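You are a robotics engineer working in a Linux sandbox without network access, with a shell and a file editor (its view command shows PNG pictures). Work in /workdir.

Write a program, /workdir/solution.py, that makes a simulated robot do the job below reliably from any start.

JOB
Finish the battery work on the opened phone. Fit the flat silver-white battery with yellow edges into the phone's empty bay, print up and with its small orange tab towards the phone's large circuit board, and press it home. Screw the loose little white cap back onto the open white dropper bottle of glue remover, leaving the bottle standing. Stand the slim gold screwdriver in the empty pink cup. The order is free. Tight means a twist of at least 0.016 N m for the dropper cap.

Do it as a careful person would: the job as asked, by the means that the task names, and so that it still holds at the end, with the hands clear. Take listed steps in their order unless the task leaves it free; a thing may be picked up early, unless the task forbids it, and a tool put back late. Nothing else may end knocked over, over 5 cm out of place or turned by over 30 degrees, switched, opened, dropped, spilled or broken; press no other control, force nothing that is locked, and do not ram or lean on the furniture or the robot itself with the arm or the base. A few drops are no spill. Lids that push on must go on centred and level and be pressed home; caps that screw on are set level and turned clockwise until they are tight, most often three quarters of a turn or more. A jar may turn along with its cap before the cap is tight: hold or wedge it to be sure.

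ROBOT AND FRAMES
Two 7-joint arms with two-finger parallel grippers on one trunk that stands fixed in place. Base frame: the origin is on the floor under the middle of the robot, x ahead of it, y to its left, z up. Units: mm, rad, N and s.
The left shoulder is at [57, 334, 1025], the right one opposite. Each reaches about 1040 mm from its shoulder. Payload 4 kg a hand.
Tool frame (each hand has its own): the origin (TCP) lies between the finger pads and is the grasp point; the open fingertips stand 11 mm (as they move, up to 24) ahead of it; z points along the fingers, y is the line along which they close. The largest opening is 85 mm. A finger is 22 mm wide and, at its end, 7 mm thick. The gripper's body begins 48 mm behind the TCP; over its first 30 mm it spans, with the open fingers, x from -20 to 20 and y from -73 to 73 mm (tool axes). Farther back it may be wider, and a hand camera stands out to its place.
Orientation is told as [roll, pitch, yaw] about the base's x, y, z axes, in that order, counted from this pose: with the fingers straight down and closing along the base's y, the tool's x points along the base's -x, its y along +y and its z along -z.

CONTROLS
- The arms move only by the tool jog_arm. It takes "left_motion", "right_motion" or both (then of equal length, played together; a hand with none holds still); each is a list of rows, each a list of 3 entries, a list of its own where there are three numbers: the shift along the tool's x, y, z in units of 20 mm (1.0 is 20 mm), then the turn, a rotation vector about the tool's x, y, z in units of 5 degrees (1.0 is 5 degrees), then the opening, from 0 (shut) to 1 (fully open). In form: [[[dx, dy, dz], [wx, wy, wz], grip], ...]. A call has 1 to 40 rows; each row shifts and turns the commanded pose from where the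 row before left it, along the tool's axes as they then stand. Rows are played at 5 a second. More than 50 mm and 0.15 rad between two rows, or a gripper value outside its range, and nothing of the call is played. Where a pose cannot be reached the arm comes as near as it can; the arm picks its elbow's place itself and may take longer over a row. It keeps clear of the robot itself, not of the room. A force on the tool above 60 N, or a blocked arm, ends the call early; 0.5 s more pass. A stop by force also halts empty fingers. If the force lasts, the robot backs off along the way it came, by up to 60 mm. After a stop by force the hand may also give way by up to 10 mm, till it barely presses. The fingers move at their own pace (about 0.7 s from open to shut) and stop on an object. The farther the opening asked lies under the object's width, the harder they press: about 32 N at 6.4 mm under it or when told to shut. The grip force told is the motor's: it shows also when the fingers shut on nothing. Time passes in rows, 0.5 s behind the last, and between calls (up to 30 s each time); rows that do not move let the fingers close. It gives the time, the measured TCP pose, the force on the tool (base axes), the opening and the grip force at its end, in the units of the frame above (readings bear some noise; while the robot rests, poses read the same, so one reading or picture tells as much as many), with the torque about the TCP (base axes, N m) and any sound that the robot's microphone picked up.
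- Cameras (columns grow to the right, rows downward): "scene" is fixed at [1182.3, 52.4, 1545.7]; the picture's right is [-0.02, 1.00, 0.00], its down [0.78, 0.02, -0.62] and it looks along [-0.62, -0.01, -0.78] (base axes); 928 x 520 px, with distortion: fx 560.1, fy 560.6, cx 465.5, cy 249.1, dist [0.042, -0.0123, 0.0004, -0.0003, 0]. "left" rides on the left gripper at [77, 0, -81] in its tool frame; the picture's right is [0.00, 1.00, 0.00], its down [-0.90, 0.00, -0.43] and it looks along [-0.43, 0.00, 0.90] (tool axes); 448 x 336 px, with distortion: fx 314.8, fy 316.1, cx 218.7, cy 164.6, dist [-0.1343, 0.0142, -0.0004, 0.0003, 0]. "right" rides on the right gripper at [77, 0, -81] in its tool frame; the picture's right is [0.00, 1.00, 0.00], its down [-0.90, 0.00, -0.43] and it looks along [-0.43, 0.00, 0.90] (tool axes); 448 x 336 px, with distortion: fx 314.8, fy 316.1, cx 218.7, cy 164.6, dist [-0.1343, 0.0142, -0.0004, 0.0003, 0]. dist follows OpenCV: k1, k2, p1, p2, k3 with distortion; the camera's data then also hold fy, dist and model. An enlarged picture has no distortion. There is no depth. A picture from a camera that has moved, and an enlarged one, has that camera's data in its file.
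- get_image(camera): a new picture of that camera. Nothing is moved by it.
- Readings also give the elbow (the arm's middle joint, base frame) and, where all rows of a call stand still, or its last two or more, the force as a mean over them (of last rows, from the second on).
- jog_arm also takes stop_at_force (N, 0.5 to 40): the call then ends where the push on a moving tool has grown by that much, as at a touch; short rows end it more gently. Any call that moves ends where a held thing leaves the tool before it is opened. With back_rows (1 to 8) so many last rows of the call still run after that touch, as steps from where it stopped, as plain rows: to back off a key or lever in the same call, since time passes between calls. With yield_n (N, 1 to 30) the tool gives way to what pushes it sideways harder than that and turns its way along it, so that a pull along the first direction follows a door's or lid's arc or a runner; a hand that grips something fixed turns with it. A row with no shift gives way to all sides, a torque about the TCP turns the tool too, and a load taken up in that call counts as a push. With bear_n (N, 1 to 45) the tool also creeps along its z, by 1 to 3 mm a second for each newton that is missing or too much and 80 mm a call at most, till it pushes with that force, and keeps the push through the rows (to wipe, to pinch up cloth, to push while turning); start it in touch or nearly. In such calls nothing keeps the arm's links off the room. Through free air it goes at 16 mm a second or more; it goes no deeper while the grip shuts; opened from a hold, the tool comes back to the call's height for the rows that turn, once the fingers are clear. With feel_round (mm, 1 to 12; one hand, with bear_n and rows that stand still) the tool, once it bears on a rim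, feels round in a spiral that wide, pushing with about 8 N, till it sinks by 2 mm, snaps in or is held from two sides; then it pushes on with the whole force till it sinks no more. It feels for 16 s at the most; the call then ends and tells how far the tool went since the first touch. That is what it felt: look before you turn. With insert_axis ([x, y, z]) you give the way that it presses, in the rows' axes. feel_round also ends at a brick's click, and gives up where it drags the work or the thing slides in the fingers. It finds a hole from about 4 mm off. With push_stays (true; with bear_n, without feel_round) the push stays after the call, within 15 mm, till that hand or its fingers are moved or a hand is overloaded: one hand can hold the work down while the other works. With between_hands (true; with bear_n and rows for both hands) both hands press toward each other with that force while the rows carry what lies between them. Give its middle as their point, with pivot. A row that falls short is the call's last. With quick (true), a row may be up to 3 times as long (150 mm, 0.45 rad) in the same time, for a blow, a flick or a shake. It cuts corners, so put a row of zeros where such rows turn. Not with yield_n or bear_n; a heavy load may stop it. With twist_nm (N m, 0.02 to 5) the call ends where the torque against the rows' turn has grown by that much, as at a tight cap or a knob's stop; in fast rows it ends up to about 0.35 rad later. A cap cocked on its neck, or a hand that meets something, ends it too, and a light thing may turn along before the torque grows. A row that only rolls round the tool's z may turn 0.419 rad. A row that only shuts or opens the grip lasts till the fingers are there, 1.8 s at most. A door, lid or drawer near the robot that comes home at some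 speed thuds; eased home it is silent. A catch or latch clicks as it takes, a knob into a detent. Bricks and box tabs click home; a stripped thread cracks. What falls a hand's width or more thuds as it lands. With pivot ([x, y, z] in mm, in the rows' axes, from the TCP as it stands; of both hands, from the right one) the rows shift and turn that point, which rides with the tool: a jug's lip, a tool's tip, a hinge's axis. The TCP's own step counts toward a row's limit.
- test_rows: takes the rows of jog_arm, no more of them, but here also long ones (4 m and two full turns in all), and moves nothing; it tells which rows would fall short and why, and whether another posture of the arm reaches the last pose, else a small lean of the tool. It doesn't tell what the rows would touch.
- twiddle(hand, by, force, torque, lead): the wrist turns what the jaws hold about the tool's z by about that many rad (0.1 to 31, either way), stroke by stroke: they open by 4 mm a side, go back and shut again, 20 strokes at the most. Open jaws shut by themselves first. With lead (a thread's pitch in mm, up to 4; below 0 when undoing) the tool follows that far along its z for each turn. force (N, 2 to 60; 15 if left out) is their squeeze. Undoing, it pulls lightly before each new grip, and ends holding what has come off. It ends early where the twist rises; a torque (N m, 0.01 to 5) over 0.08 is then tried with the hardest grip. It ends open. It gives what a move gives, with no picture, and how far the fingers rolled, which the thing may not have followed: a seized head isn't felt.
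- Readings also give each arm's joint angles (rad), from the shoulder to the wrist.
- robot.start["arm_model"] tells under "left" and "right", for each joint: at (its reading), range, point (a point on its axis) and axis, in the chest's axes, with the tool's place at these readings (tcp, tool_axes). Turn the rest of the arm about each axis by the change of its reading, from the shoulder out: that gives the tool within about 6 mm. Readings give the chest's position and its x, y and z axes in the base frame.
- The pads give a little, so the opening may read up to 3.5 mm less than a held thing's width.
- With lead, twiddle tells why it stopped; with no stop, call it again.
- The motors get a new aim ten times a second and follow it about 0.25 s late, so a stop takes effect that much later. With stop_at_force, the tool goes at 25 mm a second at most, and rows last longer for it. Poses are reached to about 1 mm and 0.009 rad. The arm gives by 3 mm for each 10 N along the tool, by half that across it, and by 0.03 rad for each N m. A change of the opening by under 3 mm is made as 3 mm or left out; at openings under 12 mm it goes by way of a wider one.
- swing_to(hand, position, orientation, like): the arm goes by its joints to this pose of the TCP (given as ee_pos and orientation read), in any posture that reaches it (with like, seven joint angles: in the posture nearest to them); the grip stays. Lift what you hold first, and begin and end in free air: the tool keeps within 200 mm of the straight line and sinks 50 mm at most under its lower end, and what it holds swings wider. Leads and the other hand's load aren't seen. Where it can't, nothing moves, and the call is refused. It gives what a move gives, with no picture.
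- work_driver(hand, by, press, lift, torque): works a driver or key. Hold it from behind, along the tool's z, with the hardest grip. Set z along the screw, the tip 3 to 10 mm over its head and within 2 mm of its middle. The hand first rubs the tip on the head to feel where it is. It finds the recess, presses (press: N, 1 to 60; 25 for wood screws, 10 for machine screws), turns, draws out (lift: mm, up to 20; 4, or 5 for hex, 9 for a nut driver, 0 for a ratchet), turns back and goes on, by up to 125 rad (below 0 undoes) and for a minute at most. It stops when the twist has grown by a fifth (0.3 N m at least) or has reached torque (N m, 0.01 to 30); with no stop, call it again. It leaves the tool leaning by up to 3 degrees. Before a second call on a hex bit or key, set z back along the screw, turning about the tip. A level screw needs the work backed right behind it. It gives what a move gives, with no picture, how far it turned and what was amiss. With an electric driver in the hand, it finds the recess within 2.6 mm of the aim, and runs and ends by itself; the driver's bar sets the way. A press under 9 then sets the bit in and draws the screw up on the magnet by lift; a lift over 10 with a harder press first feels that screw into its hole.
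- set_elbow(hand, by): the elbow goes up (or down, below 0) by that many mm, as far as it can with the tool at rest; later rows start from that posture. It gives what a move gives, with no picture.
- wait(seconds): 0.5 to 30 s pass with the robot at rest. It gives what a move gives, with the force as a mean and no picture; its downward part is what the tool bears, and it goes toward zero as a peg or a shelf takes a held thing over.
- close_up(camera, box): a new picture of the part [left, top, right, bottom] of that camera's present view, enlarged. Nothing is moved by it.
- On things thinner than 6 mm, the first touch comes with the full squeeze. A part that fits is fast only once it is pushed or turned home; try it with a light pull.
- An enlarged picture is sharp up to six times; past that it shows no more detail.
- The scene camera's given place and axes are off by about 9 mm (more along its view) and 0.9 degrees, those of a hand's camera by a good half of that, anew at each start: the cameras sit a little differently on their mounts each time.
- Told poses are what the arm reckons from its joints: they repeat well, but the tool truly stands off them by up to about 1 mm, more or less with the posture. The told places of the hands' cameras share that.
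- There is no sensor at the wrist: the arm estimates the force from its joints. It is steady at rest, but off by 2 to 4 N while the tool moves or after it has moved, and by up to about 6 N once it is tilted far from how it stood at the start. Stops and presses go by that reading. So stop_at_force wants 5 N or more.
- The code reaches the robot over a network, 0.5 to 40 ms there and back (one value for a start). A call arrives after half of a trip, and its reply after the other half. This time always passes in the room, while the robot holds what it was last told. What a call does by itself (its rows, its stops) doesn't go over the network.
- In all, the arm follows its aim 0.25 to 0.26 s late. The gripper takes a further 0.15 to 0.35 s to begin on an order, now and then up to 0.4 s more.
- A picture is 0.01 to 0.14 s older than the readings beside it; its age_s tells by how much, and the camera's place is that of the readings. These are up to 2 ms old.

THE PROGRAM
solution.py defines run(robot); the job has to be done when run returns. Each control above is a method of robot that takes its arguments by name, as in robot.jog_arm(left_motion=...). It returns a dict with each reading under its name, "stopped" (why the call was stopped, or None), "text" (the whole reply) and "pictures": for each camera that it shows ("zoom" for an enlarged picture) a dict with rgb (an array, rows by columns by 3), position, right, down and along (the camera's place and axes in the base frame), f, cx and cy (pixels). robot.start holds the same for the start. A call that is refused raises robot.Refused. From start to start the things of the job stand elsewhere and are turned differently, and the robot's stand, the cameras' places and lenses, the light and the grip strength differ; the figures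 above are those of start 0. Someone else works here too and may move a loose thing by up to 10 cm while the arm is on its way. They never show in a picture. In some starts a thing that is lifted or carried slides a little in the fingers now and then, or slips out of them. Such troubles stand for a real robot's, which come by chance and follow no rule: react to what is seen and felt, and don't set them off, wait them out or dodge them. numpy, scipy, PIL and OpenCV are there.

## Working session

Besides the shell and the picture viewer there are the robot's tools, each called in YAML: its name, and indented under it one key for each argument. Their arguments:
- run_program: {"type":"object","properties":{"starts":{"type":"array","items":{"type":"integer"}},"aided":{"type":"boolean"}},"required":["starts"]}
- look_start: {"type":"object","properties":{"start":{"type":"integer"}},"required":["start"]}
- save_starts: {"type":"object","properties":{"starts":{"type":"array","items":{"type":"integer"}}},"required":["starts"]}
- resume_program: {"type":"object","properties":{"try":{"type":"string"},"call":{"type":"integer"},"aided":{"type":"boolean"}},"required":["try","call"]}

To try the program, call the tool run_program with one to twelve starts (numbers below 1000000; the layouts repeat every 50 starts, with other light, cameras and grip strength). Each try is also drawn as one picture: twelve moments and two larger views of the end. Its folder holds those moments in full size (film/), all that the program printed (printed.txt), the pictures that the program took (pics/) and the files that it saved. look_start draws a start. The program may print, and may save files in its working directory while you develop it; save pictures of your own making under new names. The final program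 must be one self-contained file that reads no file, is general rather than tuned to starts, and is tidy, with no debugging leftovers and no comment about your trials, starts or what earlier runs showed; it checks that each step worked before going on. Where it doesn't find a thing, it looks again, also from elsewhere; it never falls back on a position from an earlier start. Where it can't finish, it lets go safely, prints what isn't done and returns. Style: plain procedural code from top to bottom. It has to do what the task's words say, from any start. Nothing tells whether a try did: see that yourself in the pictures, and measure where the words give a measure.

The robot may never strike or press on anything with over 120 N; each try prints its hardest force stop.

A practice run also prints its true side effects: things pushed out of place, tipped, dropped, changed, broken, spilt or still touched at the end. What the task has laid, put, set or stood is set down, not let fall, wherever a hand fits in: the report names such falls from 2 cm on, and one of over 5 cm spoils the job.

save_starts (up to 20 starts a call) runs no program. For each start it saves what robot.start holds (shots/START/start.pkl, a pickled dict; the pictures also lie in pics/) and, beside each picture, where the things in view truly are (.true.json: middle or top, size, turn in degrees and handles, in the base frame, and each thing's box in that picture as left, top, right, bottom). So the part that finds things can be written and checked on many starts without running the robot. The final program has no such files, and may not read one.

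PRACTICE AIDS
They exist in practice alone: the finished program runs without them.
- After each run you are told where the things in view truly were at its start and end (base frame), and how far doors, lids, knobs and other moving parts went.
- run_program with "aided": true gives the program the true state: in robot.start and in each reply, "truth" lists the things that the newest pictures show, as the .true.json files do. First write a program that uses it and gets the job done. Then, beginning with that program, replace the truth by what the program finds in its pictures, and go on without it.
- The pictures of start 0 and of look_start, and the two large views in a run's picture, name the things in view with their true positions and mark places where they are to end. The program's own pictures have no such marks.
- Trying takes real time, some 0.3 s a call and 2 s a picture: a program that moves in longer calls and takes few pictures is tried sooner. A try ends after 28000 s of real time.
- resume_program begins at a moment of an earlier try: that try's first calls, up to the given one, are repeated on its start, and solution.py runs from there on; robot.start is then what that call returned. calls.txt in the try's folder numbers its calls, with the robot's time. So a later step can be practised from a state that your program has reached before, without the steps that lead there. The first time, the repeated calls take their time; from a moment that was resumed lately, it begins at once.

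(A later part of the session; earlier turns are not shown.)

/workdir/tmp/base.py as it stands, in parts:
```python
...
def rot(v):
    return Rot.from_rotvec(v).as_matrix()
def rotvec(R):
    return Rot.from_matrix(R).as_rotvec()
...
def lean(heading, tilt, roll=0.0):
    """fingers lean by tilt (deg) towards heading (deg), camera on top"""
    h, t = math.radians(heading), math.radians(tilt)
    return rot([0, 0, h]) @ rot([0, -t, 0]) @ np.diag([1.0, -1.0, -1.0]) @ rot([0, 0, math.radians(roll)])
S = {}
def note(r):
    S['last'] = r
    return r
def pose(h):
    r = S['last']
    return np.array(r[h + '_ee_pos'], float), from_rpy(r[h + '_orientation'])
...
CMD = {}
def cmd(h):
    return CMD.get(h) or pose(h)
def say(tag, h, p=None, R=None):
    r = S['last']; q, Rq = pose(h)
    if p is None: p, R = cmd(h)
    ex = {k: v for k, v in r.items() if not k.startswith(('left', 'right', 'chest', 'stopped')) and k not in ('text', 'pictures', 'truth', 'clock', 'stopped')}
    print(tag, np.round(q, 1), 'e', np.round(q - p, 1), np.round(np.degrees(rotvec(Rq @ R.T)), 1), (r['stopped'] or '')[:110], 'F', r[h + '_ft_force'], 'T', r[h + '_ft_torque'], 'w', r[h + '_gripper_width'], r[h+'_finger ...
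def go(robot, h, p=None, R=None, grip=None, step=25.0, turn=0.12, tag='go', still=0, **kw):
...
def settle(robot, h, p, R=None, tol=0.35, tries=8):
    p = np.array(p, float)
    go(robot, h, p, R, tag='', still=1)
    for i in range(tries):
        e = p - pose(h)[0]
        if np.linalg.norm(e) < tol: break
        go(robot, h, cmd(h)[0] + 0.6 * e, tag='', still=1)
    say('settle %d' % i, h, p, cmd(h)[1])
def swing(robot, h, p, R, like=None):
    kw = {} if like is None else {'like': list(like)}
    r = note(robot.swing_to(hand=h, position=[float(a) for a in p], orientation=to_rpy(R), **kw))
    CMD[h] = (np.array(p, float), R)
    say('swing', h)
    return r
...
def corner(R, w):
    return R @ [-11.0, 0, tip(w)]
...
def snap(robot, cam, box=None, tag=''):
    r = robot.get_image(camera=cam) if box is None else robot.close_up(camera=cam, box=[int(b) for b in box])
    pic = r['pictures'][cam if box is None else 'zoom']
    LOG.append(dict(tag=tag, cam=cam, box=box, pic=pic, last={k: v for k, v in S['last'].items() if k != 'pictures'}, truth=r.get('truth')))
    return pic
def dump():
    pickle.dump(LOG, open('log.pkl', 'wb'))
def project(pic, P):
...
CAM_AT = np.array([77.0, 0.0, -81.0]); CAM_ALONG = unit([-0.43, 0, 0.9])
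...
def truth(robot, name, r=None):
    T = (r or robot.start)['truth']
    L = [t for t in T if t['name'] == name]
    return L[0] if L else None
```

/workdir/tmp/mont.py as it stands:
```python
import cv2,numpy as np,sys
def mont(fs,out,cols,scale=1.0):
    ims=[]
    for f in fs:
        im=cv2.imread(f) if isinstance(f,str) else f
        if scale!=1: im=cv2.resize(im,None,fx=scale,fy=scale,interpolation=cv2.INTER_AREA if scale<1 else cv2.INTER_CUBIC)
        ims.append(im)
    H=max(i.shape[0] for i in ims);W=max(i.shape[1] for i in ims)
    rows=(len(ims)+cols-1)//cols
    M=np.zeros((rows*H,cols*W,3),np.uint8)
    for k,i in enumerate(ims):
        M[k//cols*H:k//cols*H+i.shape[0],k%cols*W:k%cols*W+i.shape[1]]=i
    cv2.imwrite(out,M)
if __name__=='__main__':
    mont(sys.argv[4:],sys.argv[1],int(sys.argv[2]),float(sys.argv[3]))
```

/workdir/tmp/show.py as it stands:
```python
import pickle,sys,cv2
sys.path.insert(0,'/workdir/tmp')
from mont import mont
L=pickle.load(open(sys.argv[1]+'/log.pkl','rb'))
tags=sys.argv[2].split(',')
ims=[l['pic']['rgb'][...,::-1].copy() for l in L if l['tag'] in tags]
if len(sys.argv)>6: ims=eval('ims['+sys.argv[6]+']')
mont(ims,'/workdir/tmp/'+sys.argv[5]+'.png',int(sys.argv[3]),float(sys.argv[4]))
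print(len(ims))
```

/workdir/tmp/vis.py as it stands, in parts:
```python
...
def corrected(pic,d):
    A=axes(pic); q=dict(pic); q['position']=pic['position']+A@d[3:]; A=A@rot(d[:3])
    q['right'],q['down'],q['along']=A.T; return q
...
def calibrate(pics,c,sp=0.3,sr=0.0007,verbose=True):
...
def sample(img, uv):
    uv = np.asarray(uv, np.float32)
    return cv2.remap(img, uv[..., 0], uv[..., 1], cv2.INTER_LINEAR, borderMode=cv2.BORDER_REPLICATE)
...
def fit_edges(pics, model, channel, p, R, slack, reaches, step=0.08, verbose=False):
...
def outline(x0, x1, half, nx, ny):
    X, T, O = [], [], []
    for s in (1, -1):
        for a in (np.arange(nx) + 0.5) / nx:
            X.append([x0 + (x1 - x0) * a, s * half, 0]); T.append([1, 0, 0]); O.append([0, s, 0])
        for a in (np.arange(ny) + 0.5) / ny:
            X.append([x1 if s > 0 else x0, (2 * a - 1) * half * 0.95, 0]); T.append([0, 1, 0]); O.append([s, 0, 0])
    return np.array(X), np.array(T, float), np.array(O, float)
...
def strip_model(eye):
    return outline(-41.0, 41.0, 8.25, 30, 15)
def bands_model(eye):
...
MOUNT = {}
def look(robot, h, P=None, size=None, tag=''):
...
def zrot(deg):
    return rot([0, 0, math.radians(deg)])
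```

View /workdir/start0/pics/000_scene.png

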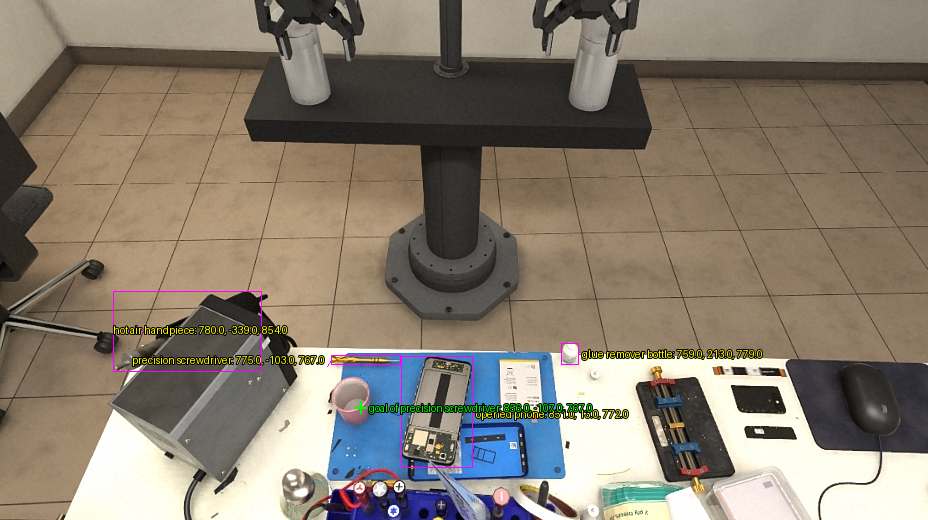

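```bash
cd /workdir; cat runs/011_start1/printed.txt | cut -c1-330; python3 tmp/show.py runs/011_start1 cal,phone,bat,held 5 0.9 m1
```

```text
swing [600.  200.4 999.9] e [ 0.   0.4 -0.1] [-0.1  0.  -0.2]  F [-0.2, -0.2, -1.6] T [0.0, -0.14, -0.02] w 85.2 0.1 q6 0.679 t 7.9 
tracks 72 obs [72. 37. 50. 44. 44. 53.] inl [60 34 41 36 33 49] med 0.1
rot deg [-0.41  0.15  0.38] t [ 2.86  1.04 -9.53] sd [0.09 0.06 0.12] [0.41 0.48 0.67]
[[-0.01  0.    0.   -0.03 -0.04 -0.04]
 [ 0.    0.01  0.    0.13 -0.12 -0.01]
 [ 0.    0.01 -0.01 -0.02 -0.04 -0.1 ]
 [ 0.01 -0.   -0.01  0.07  0.    0.04]
 [ 0.   -0.01  0.01 -0.    0.24  0.08]
 [-0.01 -0.    0.   -0.14 -0.04  0.04]]
  fit [836.67 -37.31 764.36] [ 0.37 -3.48 -9.12] in 0.83 of 90 med 0.009
  fit [836.81 -35.14 764.06] [-0.06 -3.56 -9.02] in 0.83 of 90 med 0.01
  fit [835.83 -35.67 763.69] [ 0.03 -3.72 -9.04] in 0.83 of 90 med 0.009
  fit [835.67 -35.55 768.28] [ 1.43 -2.96 -9.31] in 0.81 of 270 med 0.111
  fit [809.13  84.34 767.45] [ 0.1   0.05 -0.08] in 1.0 of 80 med 0.014
  fit [809.32  84.17 768.4 ] [0.09 1.14 0.06] in 1.0 of 80 med 0.033
  fit [809.27  84.33 767.43] [ 0.   -0.1  -0.02] in 1.0 of 160 med 0.034
go [828.3  86.8 803.7] e [19.3  2.5 -1.9] [-0.4 -1.5 -7.8]  F [0.2, 0.9, -1.6] T [0.02, -0.22, -0.08] w 76.4 0.0 q6 -0.501 t 38.7 
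go [829.4  86.  780.9] e [20.4  1.7  7.3] [-0.3 -1.5 -7.8] stopped in row 27 (left hand): the force on the tool changed by as much as was asked; the commanded pose now l F [-0.2, 1.2, 1.3] T [0.03, -0.11, -0.12] w 76.4 0.6 q6 -0.471 t 44.6 
mat 762.8721012996976 battery top 767.4334567352145
settle 7 [806.3  84.4 785.2] e [-0.3  0.1  0. ] [ 0.   0.  -0.3]  F [-0.1, 1.9, -0.1] T [-0.22, -0.01, -0.2] w 76.4 0.1 q6 -0.569 t 53.3 
go [806.3  84.4 785.2] e [ 0.2  0.4 -0.1] [ 0.   0.  -0.3]  F [-0.1, 1.7, -0.2] T [-0.21, 0.01, -0.2] w 62.8 40.0 q6 -0.569 t 55.4 
  fit [809.42  83.47 767.76] [ 0.   -1.44 -0.02] in 1.0 of 40 med 0.059
in hand [-8.26757867  0.91159411 15.66533445] [-179.76373502  -36.54423628   -0.37888752]
go [806.7  84.6 807.3] e [0.1 0.3 0.1] [ 0.   0.  -0.4]  F [-0.2, 1.5, -2.2] T [-0.12, -0.17, -0.13] w 62.8 40.1 q6 -0.602 t 56.6 
go [829.1 -22.5 802.8] e [-2.7 12.4 -0.8] [-0.3  0.2  0.7] stopped in row 5 (left hand): the held thing left the tool; the commanded pose is now the measured one F [-0.9, 1.4, 0.2] T [-0.09, -0.17, -0.14] w 50.0 0.1 q6 -0.689 t 58.0 
  fit [832.82 -23.65 785.44] [ 1.17 -2.82 -9.12] in 0.02 of 40 med 0.003
in hand [-8.00792177  0.91260283 15.85679903] [179.87933877 -36.49243823   0.22288208]
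settle 7 [834.1 -34.1 799. ] e [1.8 0.6 4.3] [ 0.6 -2.3  0.5]  F [-2.6, 4.0, 24.6] T [0.58, -0.46, -0.01] w 54.4 5.5 q6 -0.679 t 67.0 
go [835.6 -32.1 799.4] e [ 8.9  0.4 40.4] [ 1.1 -2.5  0.7] stopped in row 11 (left hand): the force on the tool changed by as much as was asked; the commanded pose now l F [-1.0, 1.1, 2.6] T [-0.06, -0.07, -0.15] w 52.4 0.4 q6 -0.689 t 69.8 
battery rel seat [3.76934338 3.70126044 9.60418573]
go [836.5 -30.6 797.1] e [ 0.9  1.5 -2.3] [-0.1  0.   0. ]  F [1.1, 1.1, -1.1] T [-0.08, 0.0, -0.11] w 72.4 0.0 q6 -0.682 t 71.6 
  fit [836.13 -34.74 772.48] [ 1.5  -3.11 -8.53] in 0.05 of 80 med 0.006
battery rel seat [-0.01364481  0.98213265  0.15602135] [ 0.10777884 -0.12168429  0.77541223] {'name': 'phone battery', 'centre': [837.0, 18.0, 775.0], 'size': [63.0, 100.0, 4.0], 'yaw': -98.0, 'tilt': 9, 'foot_top_z': [765.0, 784.0]}
go [829.1 -33.  805.4] e [ 1.   1.4 -2.3] [-0.3  0.4  0. ]  F [-1.6, 1.3, 0.7] T [-0.07, -0.22, -0.04] w 0.0 33.9 q6 -0.634 t 75.1 
go [828.7 -32.9 795.3] e [0.6 1.5 3.6] [-0.4  0.1  0.1] stopped in row 16 (left hand): the force on the tool changed by as much as was asked; the commanded pose now l F [-0.5, 1.7, 1.0] T [-0.07, -0.09, -0.14] w 0.0 33.1 q6 -0.614 t 79.2 
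touch [ 0.62267158  1.37703014 -2.37165598]
go [827.9 -32.6 794.9] e [0.5 0.1 3.6] [-0.1 -0.3  0. ]  F [0.9, 1.2, 4.2] T [-0.06, -0.1, -0.16] w 0.0 31.7 q6 -0.604 t 80.7 
    [-0.05652451  1.62645363 -2.73074   ] []
go [827.8 -32.7 794.8] e [ 1.7 -0.2  7.5] [-0.1 -0.5  0.1]  F [-0.9, 2.0, 8.0] T [-0.05, -0.08, -0.14] w 0.0 31.8 q6 -0.6 t 82.2 
    [-0.0489196   1.55956083 -2.79826125] []
go [827.6 -32.7 794.6] e [ 2.8 -0.4 11.3] [-0.3 -0.8  0.1]  F [-0.6, 1.5, 11.3] T [0.01, -0.08, -0.11] w 0.0 32.1 q6 -0.592 t 83.8 
    [-0.13572556  1.4618299  -2.95574704] []
go [827.1 -32.9 794.7] e [ 3.6 -0.8 15.4] [-0.3 -1.1  0.1]  F [-0.6, 2.1, 14.1] T [-0.02, -0.14, -0.14] w 0.0 31.7 q6 -0.585 t 85.3 
    [-0.51087237  1.24365018 -2.81345897] []
go [826.9 -33.  794.6] e [ 4.7 -1.1 19.3] [-0.5 -1.3  0.1]  F [0.3, 2.0, 15.9] T [-0.05, -0.21, -0.14] w 0.0 31.8 q6 -0.578 t 86.9 
    [-0.59208239  1.08611247 -2.87001207] []
go [826.6 -32.8 794.2] e [ 5.7 -1.1 22.9] [-0.6 -1.7  0.1]  F [0.8, 1.9, 19.1] T [-0.05, -0.3, -0.14] w 0.0 32.0 q6 -0.569 t 88.4 
    [-0.74691091  1.23392945 -3.21708693] []
go [826.4 -33.  794.1] e [ 6.8 -1.5 26.8] [-0.6 -1.8  0.2]  F [-1.4, 2.8, 22.9] T [-0.02, -0.28, -0.14] w 0.0 32.0 q6 -0.565 t 89.9 
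    [-0.86900484  1.04074792 -3.29058466] []
go [826.1 -33.1 794. ] e [ 7.8 -1.8 30.7] [-0.7 -2.2  0.2]  F [-1.2, 3.1, 26.0] T [-0.02, -0.28, -0.14] w 0.0 31.6 q6 -0.559 t 91.5 
    [-0.99530064  0.91634136 -3.32786829] []
go [825.7 -33.5 794.3] e [ 8.7 -2.4 35. ] [-0.7 -2.6  0.2] stopped in row 5 (left hand): the arm was blocked; the commanded pose is now the measured one F [-0.7, 2.4, 1.3] T [-0.05, -0.2, -0.19] w 0.0 32.5 q6 -0.552 t 93.5 {'stops so far': 1}
    [-1.22203544  0.49199647 -2.96392559] []
go [826.  -33.6 794.3] e [ 1.6 -0.3  4. ] [-0.1 -0.1 -0. ]  F [-2.3, 3.0, 4.7] T [-0.04, -0.24, -0.18] w 0.0 31.5 q6 -0.548 t 95.0 {'stops so far': 1}
    [-0.88014741  0.33142686 -2.94442555] []
go [828.8 -34.4 806.4] e [ 0.7  0.  -1.3] [-0.1  0.2  0.1]  F [-0.3, 1.4, -2.1] T [-0.02, -0.33, -0.18] w 0.0 33.7 q6 -0.572 t 96.4 {'stops so far': 1}
  fit [835.95 -36.02 772.24] [ 1.39 -2.97 -9.27] in 0.05 of 80 med 0.016
battery rel seat [-7.71027921e-05 -3.22297809e-01 -5.48596629e-02] [-0.03849857 -0.00626284  0.03646568] {'name': 'phone battery', 'centre': [837.0, 17.0, 775.0], 'size': [63.0, 100.0, 4.0], 'yaw': -97.0, 'tilt': 8, 'foot_top_z': [766.0, 784.0]}
16
```

View /workdir/tmp/m1.png

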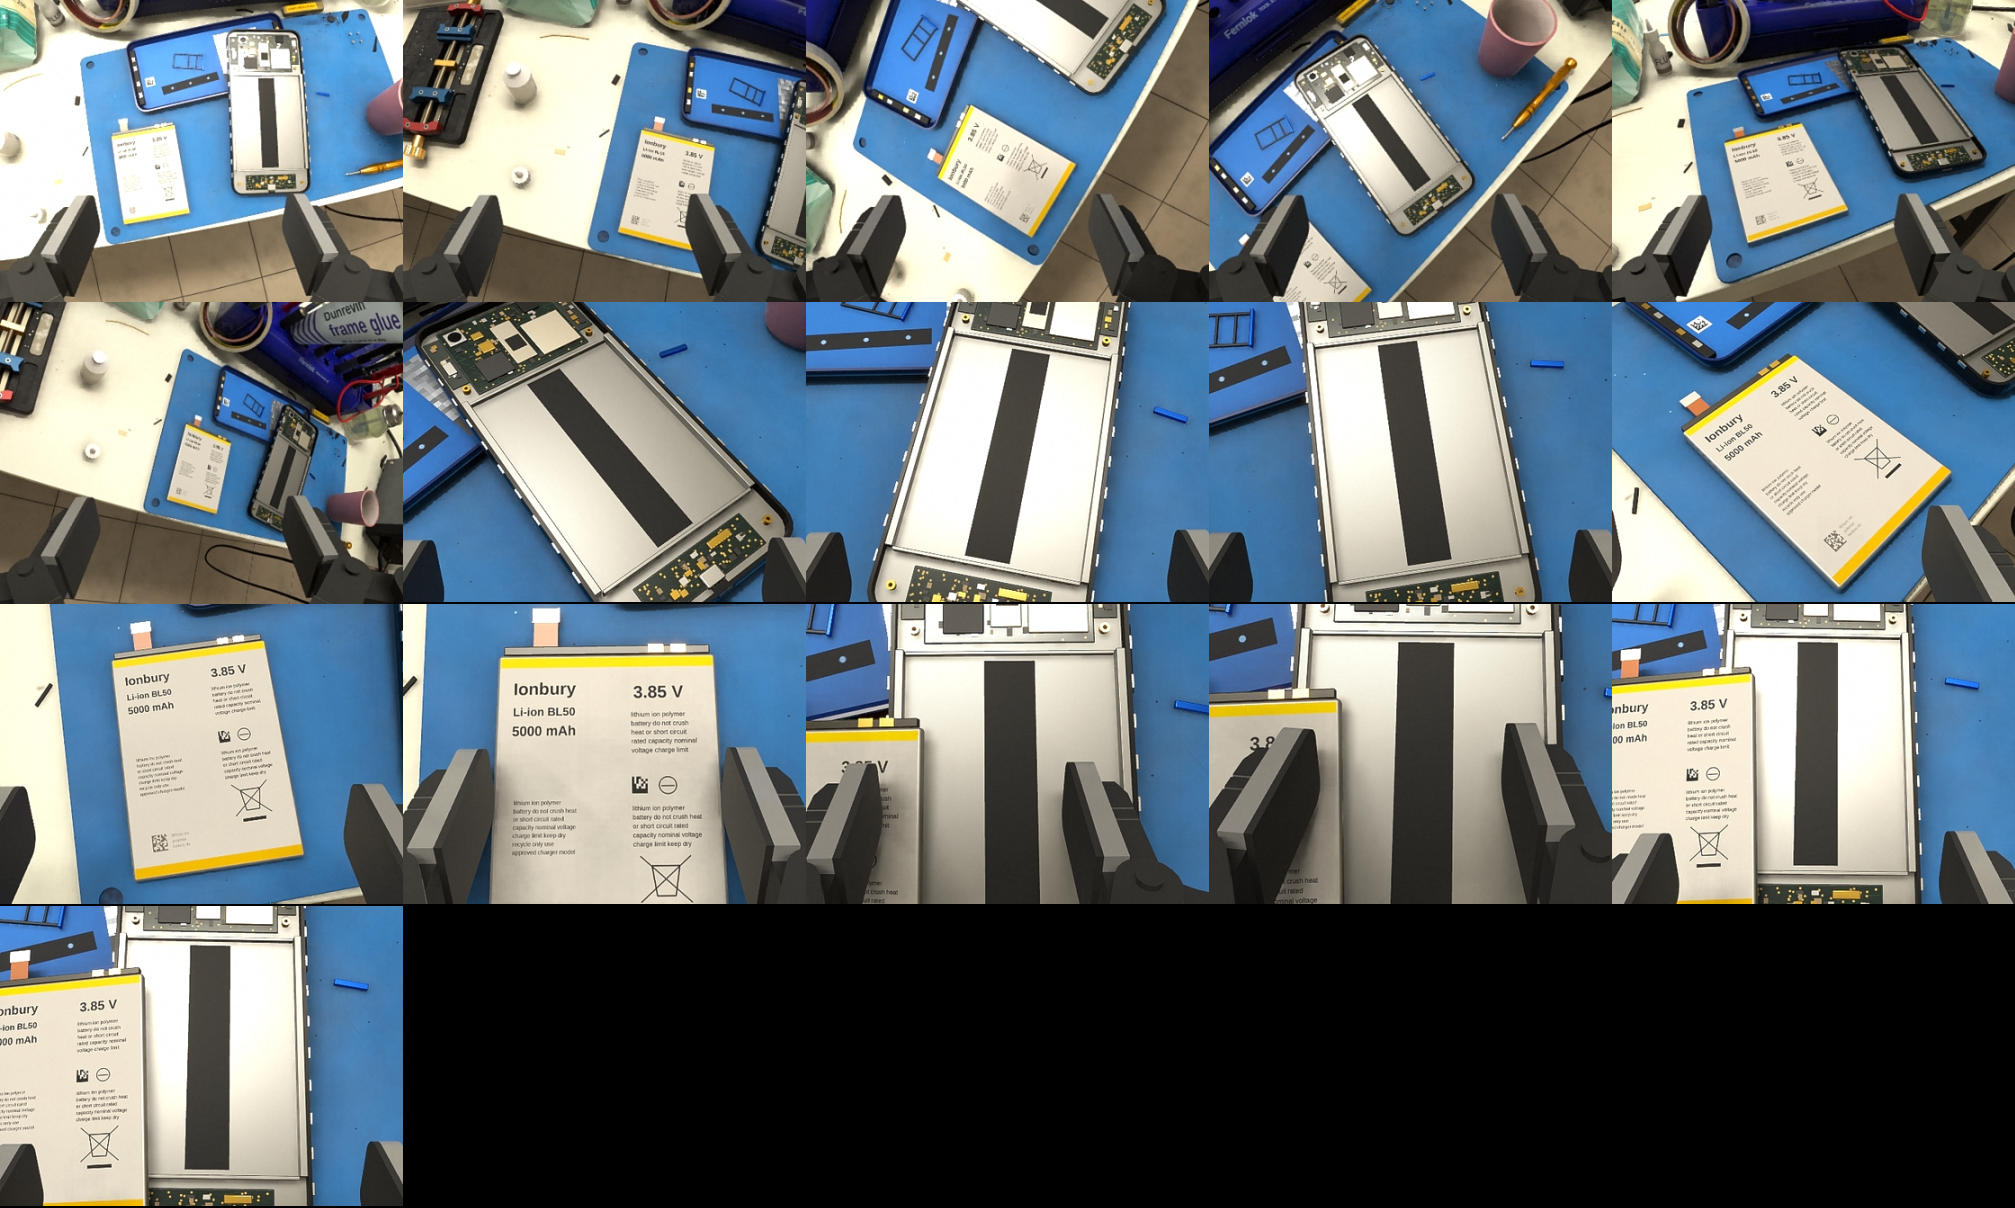

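```bash
cd /workdir; cat > tmp/m3.py <<'E'
exec(open('tmp/base.py').read()); exec(open('tmp/vis.py').read())
L=pickle.load(open('runs/011_start1/log.pkl','rb'))
cal=[l['pic'] for l in L if l['tag']=='cal']
M=calibrate(cal,np.array([830,40]))[0]
pics=[corrected(l['pic'],M) for l in L if l['tag']=='phone']+[corrected(p,M) for p in cal[:1]+cal[3:4]]
ph, Rp = np.array([835.5, -35.3, 768.5]), zrot(-9) @ rot([0, -0.063, 0])
for hl,hw in [(41,8.25),(40.5,8.1),(40,8),(39.5,8),(40,7.9),(40,8.1),(40.2,8),(39.8,8)]:
    print(hl,hw); fit_edges(pics[:3],lambda e:outline(-hl,hl,hw,30,15),lightness,ph,Rp,[5,5,5,.1,.1,.1],[3,1.5,.7,.5],verbose=True)
E
python3 tmp/m3.py
```

```text
tracks 72 obs [72. 37. 50. 44. 44. 53.] inl [60 34 41 36 33 49] med 0.1
rot deg [-0.41  0.15  0.38] t [ 2.86  1.04 -9.53] sd [0.09 0.06 0.12] [0.41 0.48 0.67]
41 8.25
  fit [835.78 -35.69 768.24] [ 3.93 -3.64 -9.05] in 0.74 of 270 med 0.026
40.5 8.1
  fit [835.22 -35.44 768.56] [ 1.81 -3.61 -9.06] in 0.83 of 270 med 0.044
40 8
  fit [834.7  -35.31 768.67] [ 0.26 -3.64 -9.04] in 0.83 of 270 med 0.018
39.5 8
  fit [834.2  -35.23 768.64] [ 0.26 -3.64 -9.04] in 0.83 of 270 med 0.016
40 7.9
  fit [834.62 -35.23 768.84] [-1.09 -3.51 -9.08] in 0.83 of 270 med 0.04
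40 8.1
  fit [834.73 -35.35 768.54] [ 1.8  -3.61 -9.05] in 0.83 of 270 med 0.044
40.2 8
  fit [834.89 -35.34 768.68] [ 0.24 -3.64 -9.04] in 0.83 of 270 med 0.018
39.8 8
  fit [834.5  -35.28 768.66] [ 0.26 -3.64 -9.04] in 0.83 of 270 med 0.016
```

```bash
cd /workdir; cat >> tmp/m3.py <<'E'
print()
for hl,hw in [(41.5,8),(42,8),(42.5,8),(43,8),(43.5,8)]:
    print(hl,hw); p,R,_=fit_edges(pics[:3],lambda e:outline(-hl,hl,hw,30,15),lightness,ph+[1.5,0,0],Rp,[5,5,5,.1,.1,.1],[3,1.5,.7,.5],verbose=True)
p,R,_=fit_edges(pics[:3],lambda e:outline(-42,42,8,30,15),lightness,ph+[1.5,0,0],Rp,[5,5,5,.1,.1,.1],[3,1.5,.7,.5],verbose=True)
ims=[]
for z,q in [(0,pics[2]),(2.5,pics[2]),(2.5,pics[1])]:
    gx=np.arange(-60,70,0.125);gy=np.arange(-42,42,0.125)
    P=np.stack(np.broadcast_arrays(gx[::-1,None],gy[None,::-1],z),-1)@R.T+p
    im=sample(q['rgb'],project(q,P)).copy()
    for x in range(-60,70,10): cv2.line(im,(0,int((70-x)*8)),(12,int((70-x)*8)),(255,0,0),1); cv2.putText(im,str(x),(14,int((70-x)*8)+4),0,0.4,(255,0,0))
    for y in range(-40,42,10): cv2.line(im,(int((42-y)*8),0),(int((42-y)*8),12),(255,0,0),1)
    ims.append(im)
cv2.imwrite('tmp/m1.png',np.hstack(ims)[...,::-1])
E
python3 tmp/m3.py | tail -12
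```

```text
41.5 8
  fit [836.18 -35.55 768.76] [ 0.27 -3.66 -9.04] in 0.83 of 270 med 0.016
42 8
  fit [836.67 -35.62 768.8 ] [ 0.3  -3.66 -9.05] in 0.83 of 270 med 0.017
42.5 8
  fit [837.16 -35.7  768.83] [ 0.26 -3.65 -9.05] in 0.83 of 270 med 0.017
43 8
  fit [837.68 -35.78 768.88] [ 0.24 -3.74 -9.03] in 0.83 of 270 med 0.021
43.5 8
  fit [838.23 -35.87 769.02] [ 0.43 -4.19 -9.02] in 1.0 of 270 med 0.027
  fit [836.67 -35.62 768.8 ] [ 0.3  -3.66 -9.05] in 0.83 of 270 med 0.017
```

View /workdir/tmp/m1.png

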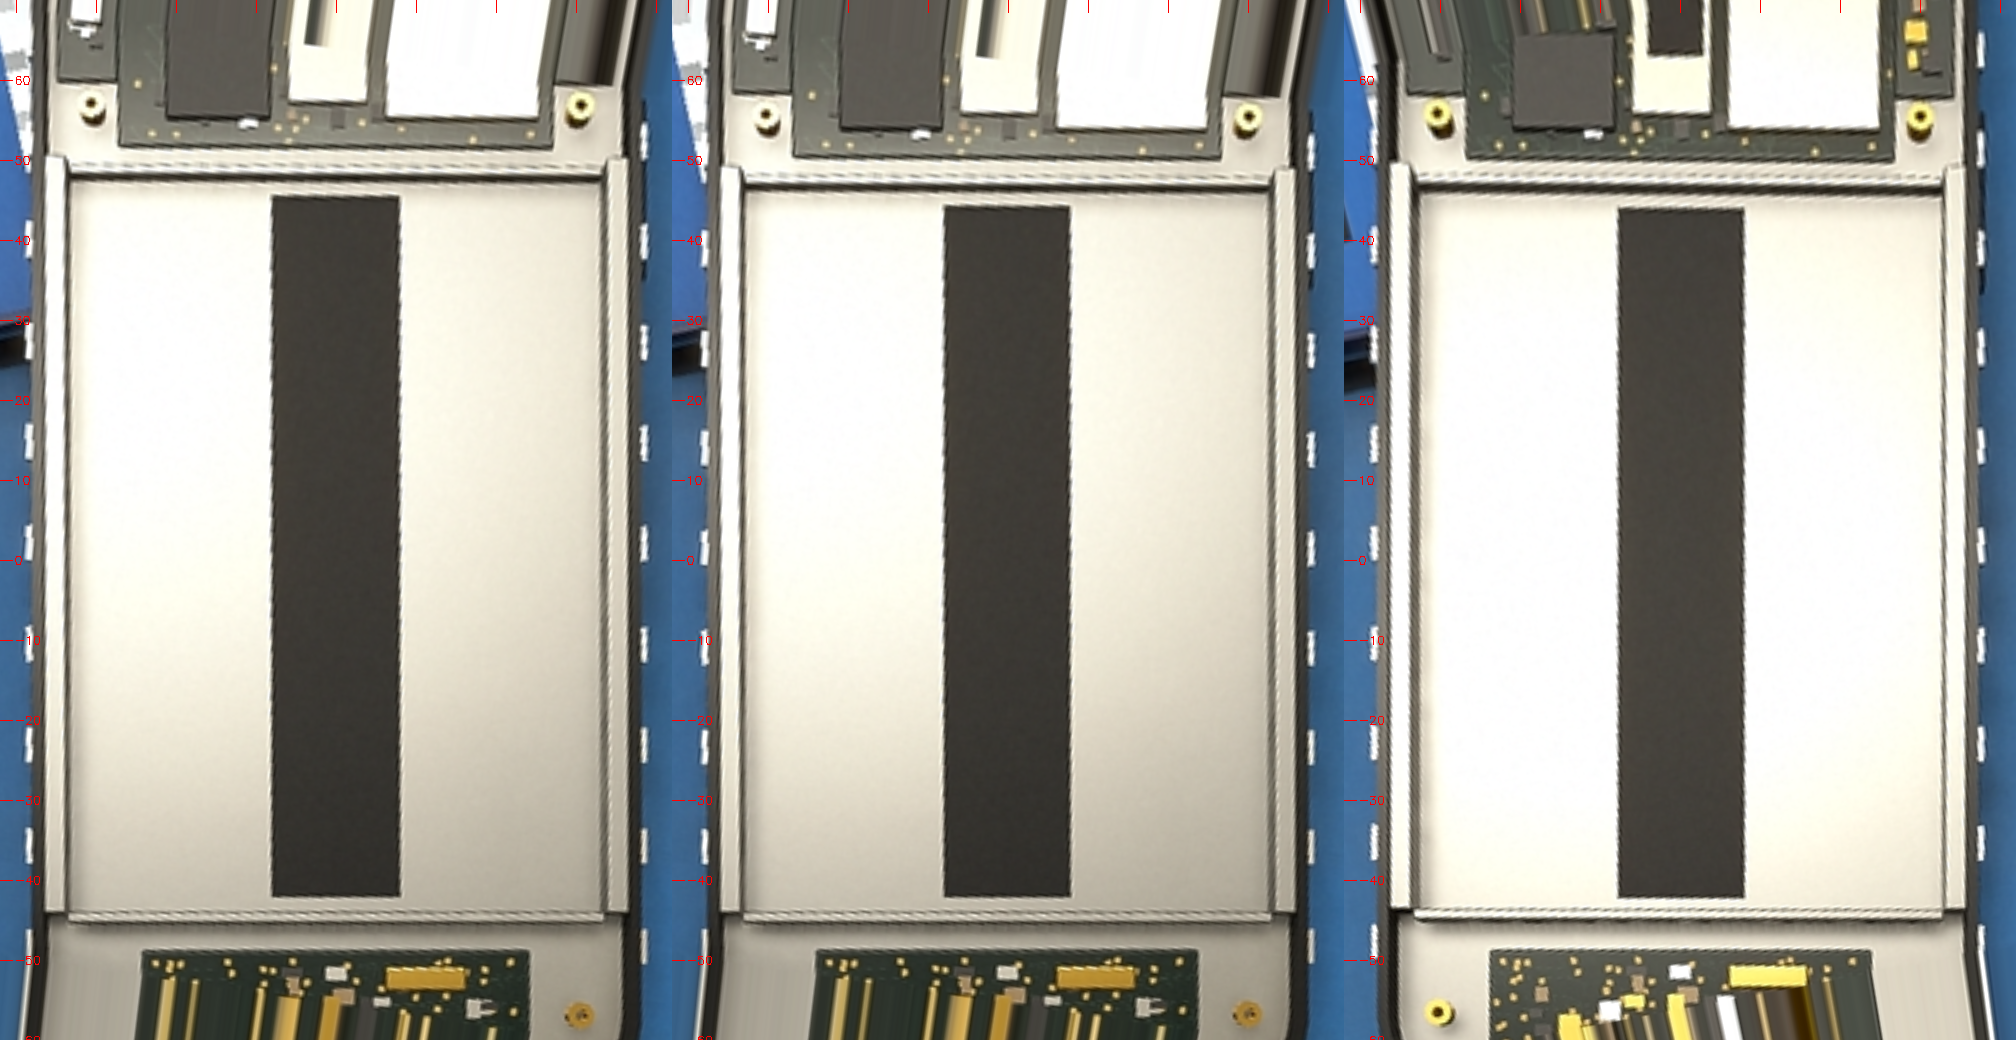

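```bash
cd /workdir; cat > tmp/m4.py <<'E'
exec(open('tmp/m3.py').read().split('for hl,hw')[0])
ph=ph+[3,-0.5,0.4]
for hl,hw in [(43.6,8),(43.7,8),(43.75,8),(43.8,8),(43.75,7.95),(43.75,8.05)]:
    print(hl,hw); p,R,_=fit_edges(pics[:3],lambda e:outline(-hl,hl,hw,30,15),lightness,ph,Rp,[5,5,5,.1,.1,.1],[3,1.5,.7,.5],verbose=True)
for q in pics[:3]: fit_edges([q],lambda e:outline(-43.75,43.75,8,30,15),lightness,ph,Rp,[5,5,5,.02,.1,.1],[3,1.5,.7,.5],verbose=True)
E
python3 tmp/m4.py | tail -15; cat runs/011_start1/calls.txt | sed -n 20,60p | cut -c1-200
```

```text
43.6 8
  fit [838.3  -35.88 768.97] [ 0.44 -3.95 -9.02] in 1.0 of 270 med 0.021
43.7 8
  fit [838.35 -35.89 768.94] [ 0.42 -3.71 -9.04] in 1.0 of 270 med 0.019
43.75 8
  fit [838.37 -35.89 768.93] [ 0.4  -3.6  -9.05] in 1.0 of 270 med 0.019
43.8 8
  fit [838.39 -35.9  768.93] [ 0.4  -3.5  -9.06] in 1.0 of 270 med 0.019
43.75 7.95
  fit [838.34 -35.87 769.  ] [ 0.01 -3.55 -9.07] in 1.0 of 270 med 0.028
43.75 8.05
  fit [838.39 -35.91 768.89] [ 0.94 -3.63 -9.05] in 1.0 of 270 med 0.025
  fit [838.34 -35.82 769.05] [ 0.29 -3.55 -9.1 ] in 1.0 of 90 med 0.009
  fit [838.41 -35.89 769.03] [ 0.21 -3.42 -9.01] in 1.0 of 90 med 0.01
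  fit [838.19 -35.9  769.05] [ 0.13 -3.67 -9.05] in 1.0 of 90 med 0.008
20 34.2 s jog_arm
21 34.2 s close_up
22 37.0 s jog_arm
23 37.1 s close_up
24 38.7 s jog_arm
25 44.6 s jog_arm
26 45.8 s jog_arm
27 46.7 s jog_arm
28 47.6 s jog_arm
29 48.6 s jog_arm
30 49.5 s jog_arm
31 50.5 s jog_arm
32 51.4 s jog_arm
33 52.3 s jog_arm
34 53.3 s jog_arm
35 55.4 s jog_arm
36 55.5 s close_up
37 56.6 s jog_arm
38 58.0 s jog_arm
39 58.1 s close_up
40 59.5 s jog_arm
41 60.5 s jog_arm
42 61.4 s jog_arm
43 62.4 s jog_arm
44 63.3 s jog_arm
45 64.2 s jog_arm
46 65.2 s jog_arm
47 66.1 s jog_arm
48 67.0 s jog_arm
49 69.8 s jog_arm
50 69.8 s close_up
51 69.9 s close_up
52 71.6 s jog_arm
53 73.2 s jog_arm
54 73.2 s close_up
55 73.3 s close_up
56 75.1 s jog_arm
57 79.2 s jog_arm
58 80.7 s jog_arm
59 82.2 s jog_arm
60 83.8 s jog_arm
```

```bash
cd /workdir; python3 - <<'E'
import re
s=open('tmp/vis.py').read()
s=s.replace("outline(-41.0, 41.0, 8.25, 30, 15)","outline(-43.75, 43.75, 8.0, 30, 15)")
open('tmp/vis.py','w').write(s)
s=open('tmp/base.py').read()
s+='''
def fly(robot, h, p=None, R=None, grip=None, tag='', **kw):
    p0, Ra = cmd(h)
    p = p0 if p is None else np.array(p, float)
    R = Ra if R is None else R
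    for i in range(3):
        r = go(robot, h, p, R, grip, tag=tag, still=2, **kw)
        q, Q = pose(h)
        if r['stopped'] or (np.linalg.norm(q - p) < 3.5 and np.linalg.norm(rotvec(Q @ R.T)) < 0.025): break
        say('SHORT', h, p, R); print(r['text'][:300])
        CMD[h] = (q, Q)
    return r
def viewf(robot, h, target, R, dist, **kw):
    return fly(robot, h, np.asarray(target, float) - dist * R @ CAM_ALONG - R @ CAM_AT, R, **kw)
def sounds(r):
    return {k: v for k, v in r.items() if not k.startswith(('left', 'right', 'chest', 'stopped')) and k not in ('text', 'pictures', 'truth', 'clock', 'stopped')}
'''
open('tmp/base.py','w').write(s)
E
cat > tmp/e10.py <<'E'
def calib(robot, o):
    h = 'left'; pics = []
    for T, hd, tl, rl, d in [((830, 40), -10, 35, 0, 260), ((830, 150), 15, 45, 0, 220), ((820, 70), -20, 25, 45, 190), ((830, -40), -45, 40, 0, 220), ((830, 60), -20, 70, 0, 200), ((830, 100), -20, 45, -45, 300)]:
        viewf(robot, h, np.array([*T, 765]) + o, lean(hd, tl, rl), d)
        pics.append(snap(robot, h, tag='cal'))
    MOUNT[h] = calibrate(pics, np.array([830, 40]) + o[:2], verbose=1)[0]
def run(robot):
    try: run1(robot)
    finally: dump()
def run1(robot):
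    note(robot.start); h = 'left'
    o = np.array(truth(robot, 'opened phone')['centre']) - [851, -37, 772]
    swing(robot, h, [600, 200, 1000], lean(-10, 25))
    calib(robot, o)
    ph, Rp = np.array([838.4, -35.9, 769.0]) + o, zrot(-9) @ rot([0, -0.063, 0])
    viewf(robot, h, ph, lean(-9, 42), 175)
    q = look(robot, h, ph, 110, 'phone')
    ph, Rp, _ = fit_edges([q], strip_model, lightness, ph, Rp, [5, 5, 5, .005, .1, .1], [3, 1.5, 0.7, 0.5], verbose=True)
    ba, Rb = np.array([810, 85, 767.]) + o, np.eye(3)
    viewf(robot, h, ba, lean(0, 38), 175)
    q = look(robot, h, ba, 110, 'bat')
    ba, Rb, _ = fit_edges([q], bands_model, not_yellow, ba, Rb, [5, 5, .5, .01, .01, .1], [3, 1.5, 0.7, 0.5], verbose=True)
    R = lean(math.degrees(math.atan2(Rb[1, 0], Rb[0, 0])), 38)
    fly(robot, h, ba + [0, 0, 8] - corner(R, 76), R, 76)
    go(robot, h, ba + [0, 0, -12] - corner(R, 76), step=1, stop_at_force=5, tag='')
    floor = (pose(h)[0] + corner(pose(h)[1], S['last']['left_gripper_width']))[2]
    print('mat', floor, 'battery top', ba[2])
    g = np.array([ba[0], ba[1], floor + 0.8]) + Rb @ [1.5, 0, 0] - corner(R, 62.5)
    settle(robot, h, g, R)
    go(robot, h, grip=52, still=4)
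    p, Rm = pose(h)
    q = look(robot, h, ba + [15, 0, 0], 80, 'held')
    b1, R1, _ = fit_edges([q], bands_model, not_yellow, ba, Rb, [3, 3, .3, .01, .01, .1], [3, 1.5, 0.7, 0.5], verbose=True)
    print('in hand', Rm.T @ (b1 - p), np.degrees(Rot.from_matrix(Rm.T @ R1).as_euler('xyz')))
    hb, hR = Rm.T @ (b1 - p), Rm.T @ R1
    r = go(robot, h, g + [0, 0, 18], still=2, step=8)
    if r['stopped']: return
    Rt = Rp @ hR.T
    seat = ph + Rp @ [-1.45, 0, 4.0]
    r = go(robot, h, seat + Rp[:, 2] * 12 - Rt @ hb, Rt, still=2, step=12)
    if r['stopped']: return
    p, Rm = pose(h)
    q = look(robot, h, seat + [15, 0, 14], 80, 'held')
    b1, R1, _ = fit_edges([q], bands_model, not_yellow, p + Rm @ hb, Rm @ hR, [3, 3, 0.3, .01, .05, .1], [3, 1.5, 0.7, 0.5], verbose=True)
    print('in hand', Rm.T @ (b1 - p), np.degrees(Rot.from_matrix(Rm.T @ R1).as_euler('xyz')))
    settle(robot, h, seat + Rp[:, 2] * 7 - Rt @ hb)
    go(robot, h, cmd(h)[0] - Rp[:, 2] * 12, step=0.7, stop_at_force=5)
    print('battery rel seat', Rp.T @ (pose(h)[0] + pose(h)[1] @ hb - seat))
    look(robot, h, seat + [15, 0, 0], 80, 'held')
    r = go(robot, h, grip=72, still=3)
    viewf(robot, h, ph, lean(-9, 42), 175)
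    q = look(robot, h, ph, 110, 'held')
    b1, R1, _ = fit_edges([q], bands_model, not_yellow, seat, Rp, [5, 5, 5, .1, .1, .1], [3, 1.5, 0.7, 0.5], verbose=True)
    print('battery rel seat', Rp.T @ (b1 - seat), np.degrees(rotvec(Rp.T @ R1)), truth(robot, 'phone battery', S['last']))
    R = lean(-9, 42)
    fly(robot, h, seat + [0, 0, 10] - corner(R, 0), R, 0)
    go(robot, h, cmd(h)[0] - [0, 0, 16], step=1, stop_at_force=5, tag='')
    print('touch', (pose(h)[0] + corner(pose(h)[1], 0) - seat))
    for f in (8, 15, 22, 30, 38):
        r = note(robot.jog_arm(left_motion=[[[0, 0, 0], [0, 0, 0], 0]] * 10, bear_n=f, insert_axis=list(R.T @ -Rp[:, 2]), push_stays=True))
        print('   ', f, (pose(h)[0] + corner(pose(h)[1], 0) - seat).round(2), r['left_ft_force'], r['stopped'], sounds(r), r['clock'])
    CMD[h] = pose(h)
    go(robot, h, pose(h)[0] + [0, 0, 45], step=5, still=2)
    CMD[h] = pose(h)
    viewf(robot, h, ph, lean(-9, 42), 175, grip=85)
    q = look(robot, h, ph, 110, 'held')
    b1, R1, _ = fit_edges([q], bands_model, not_yellow, seat, Rp, [5, 5, 5, .1, .1, .1], [3, 1.5, 0.7, 0.5], verbose=True)
    print('battery rel seat', Rp.T @ (b1 - seat), np.degrees(rotvec(Rp.T @ R1)), truth(robot, 'phone battery', S['last']))
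E
cat tmp/base.py tmp/vis.py tmp/e10.py > solution.py
```

```text
(no output)
```

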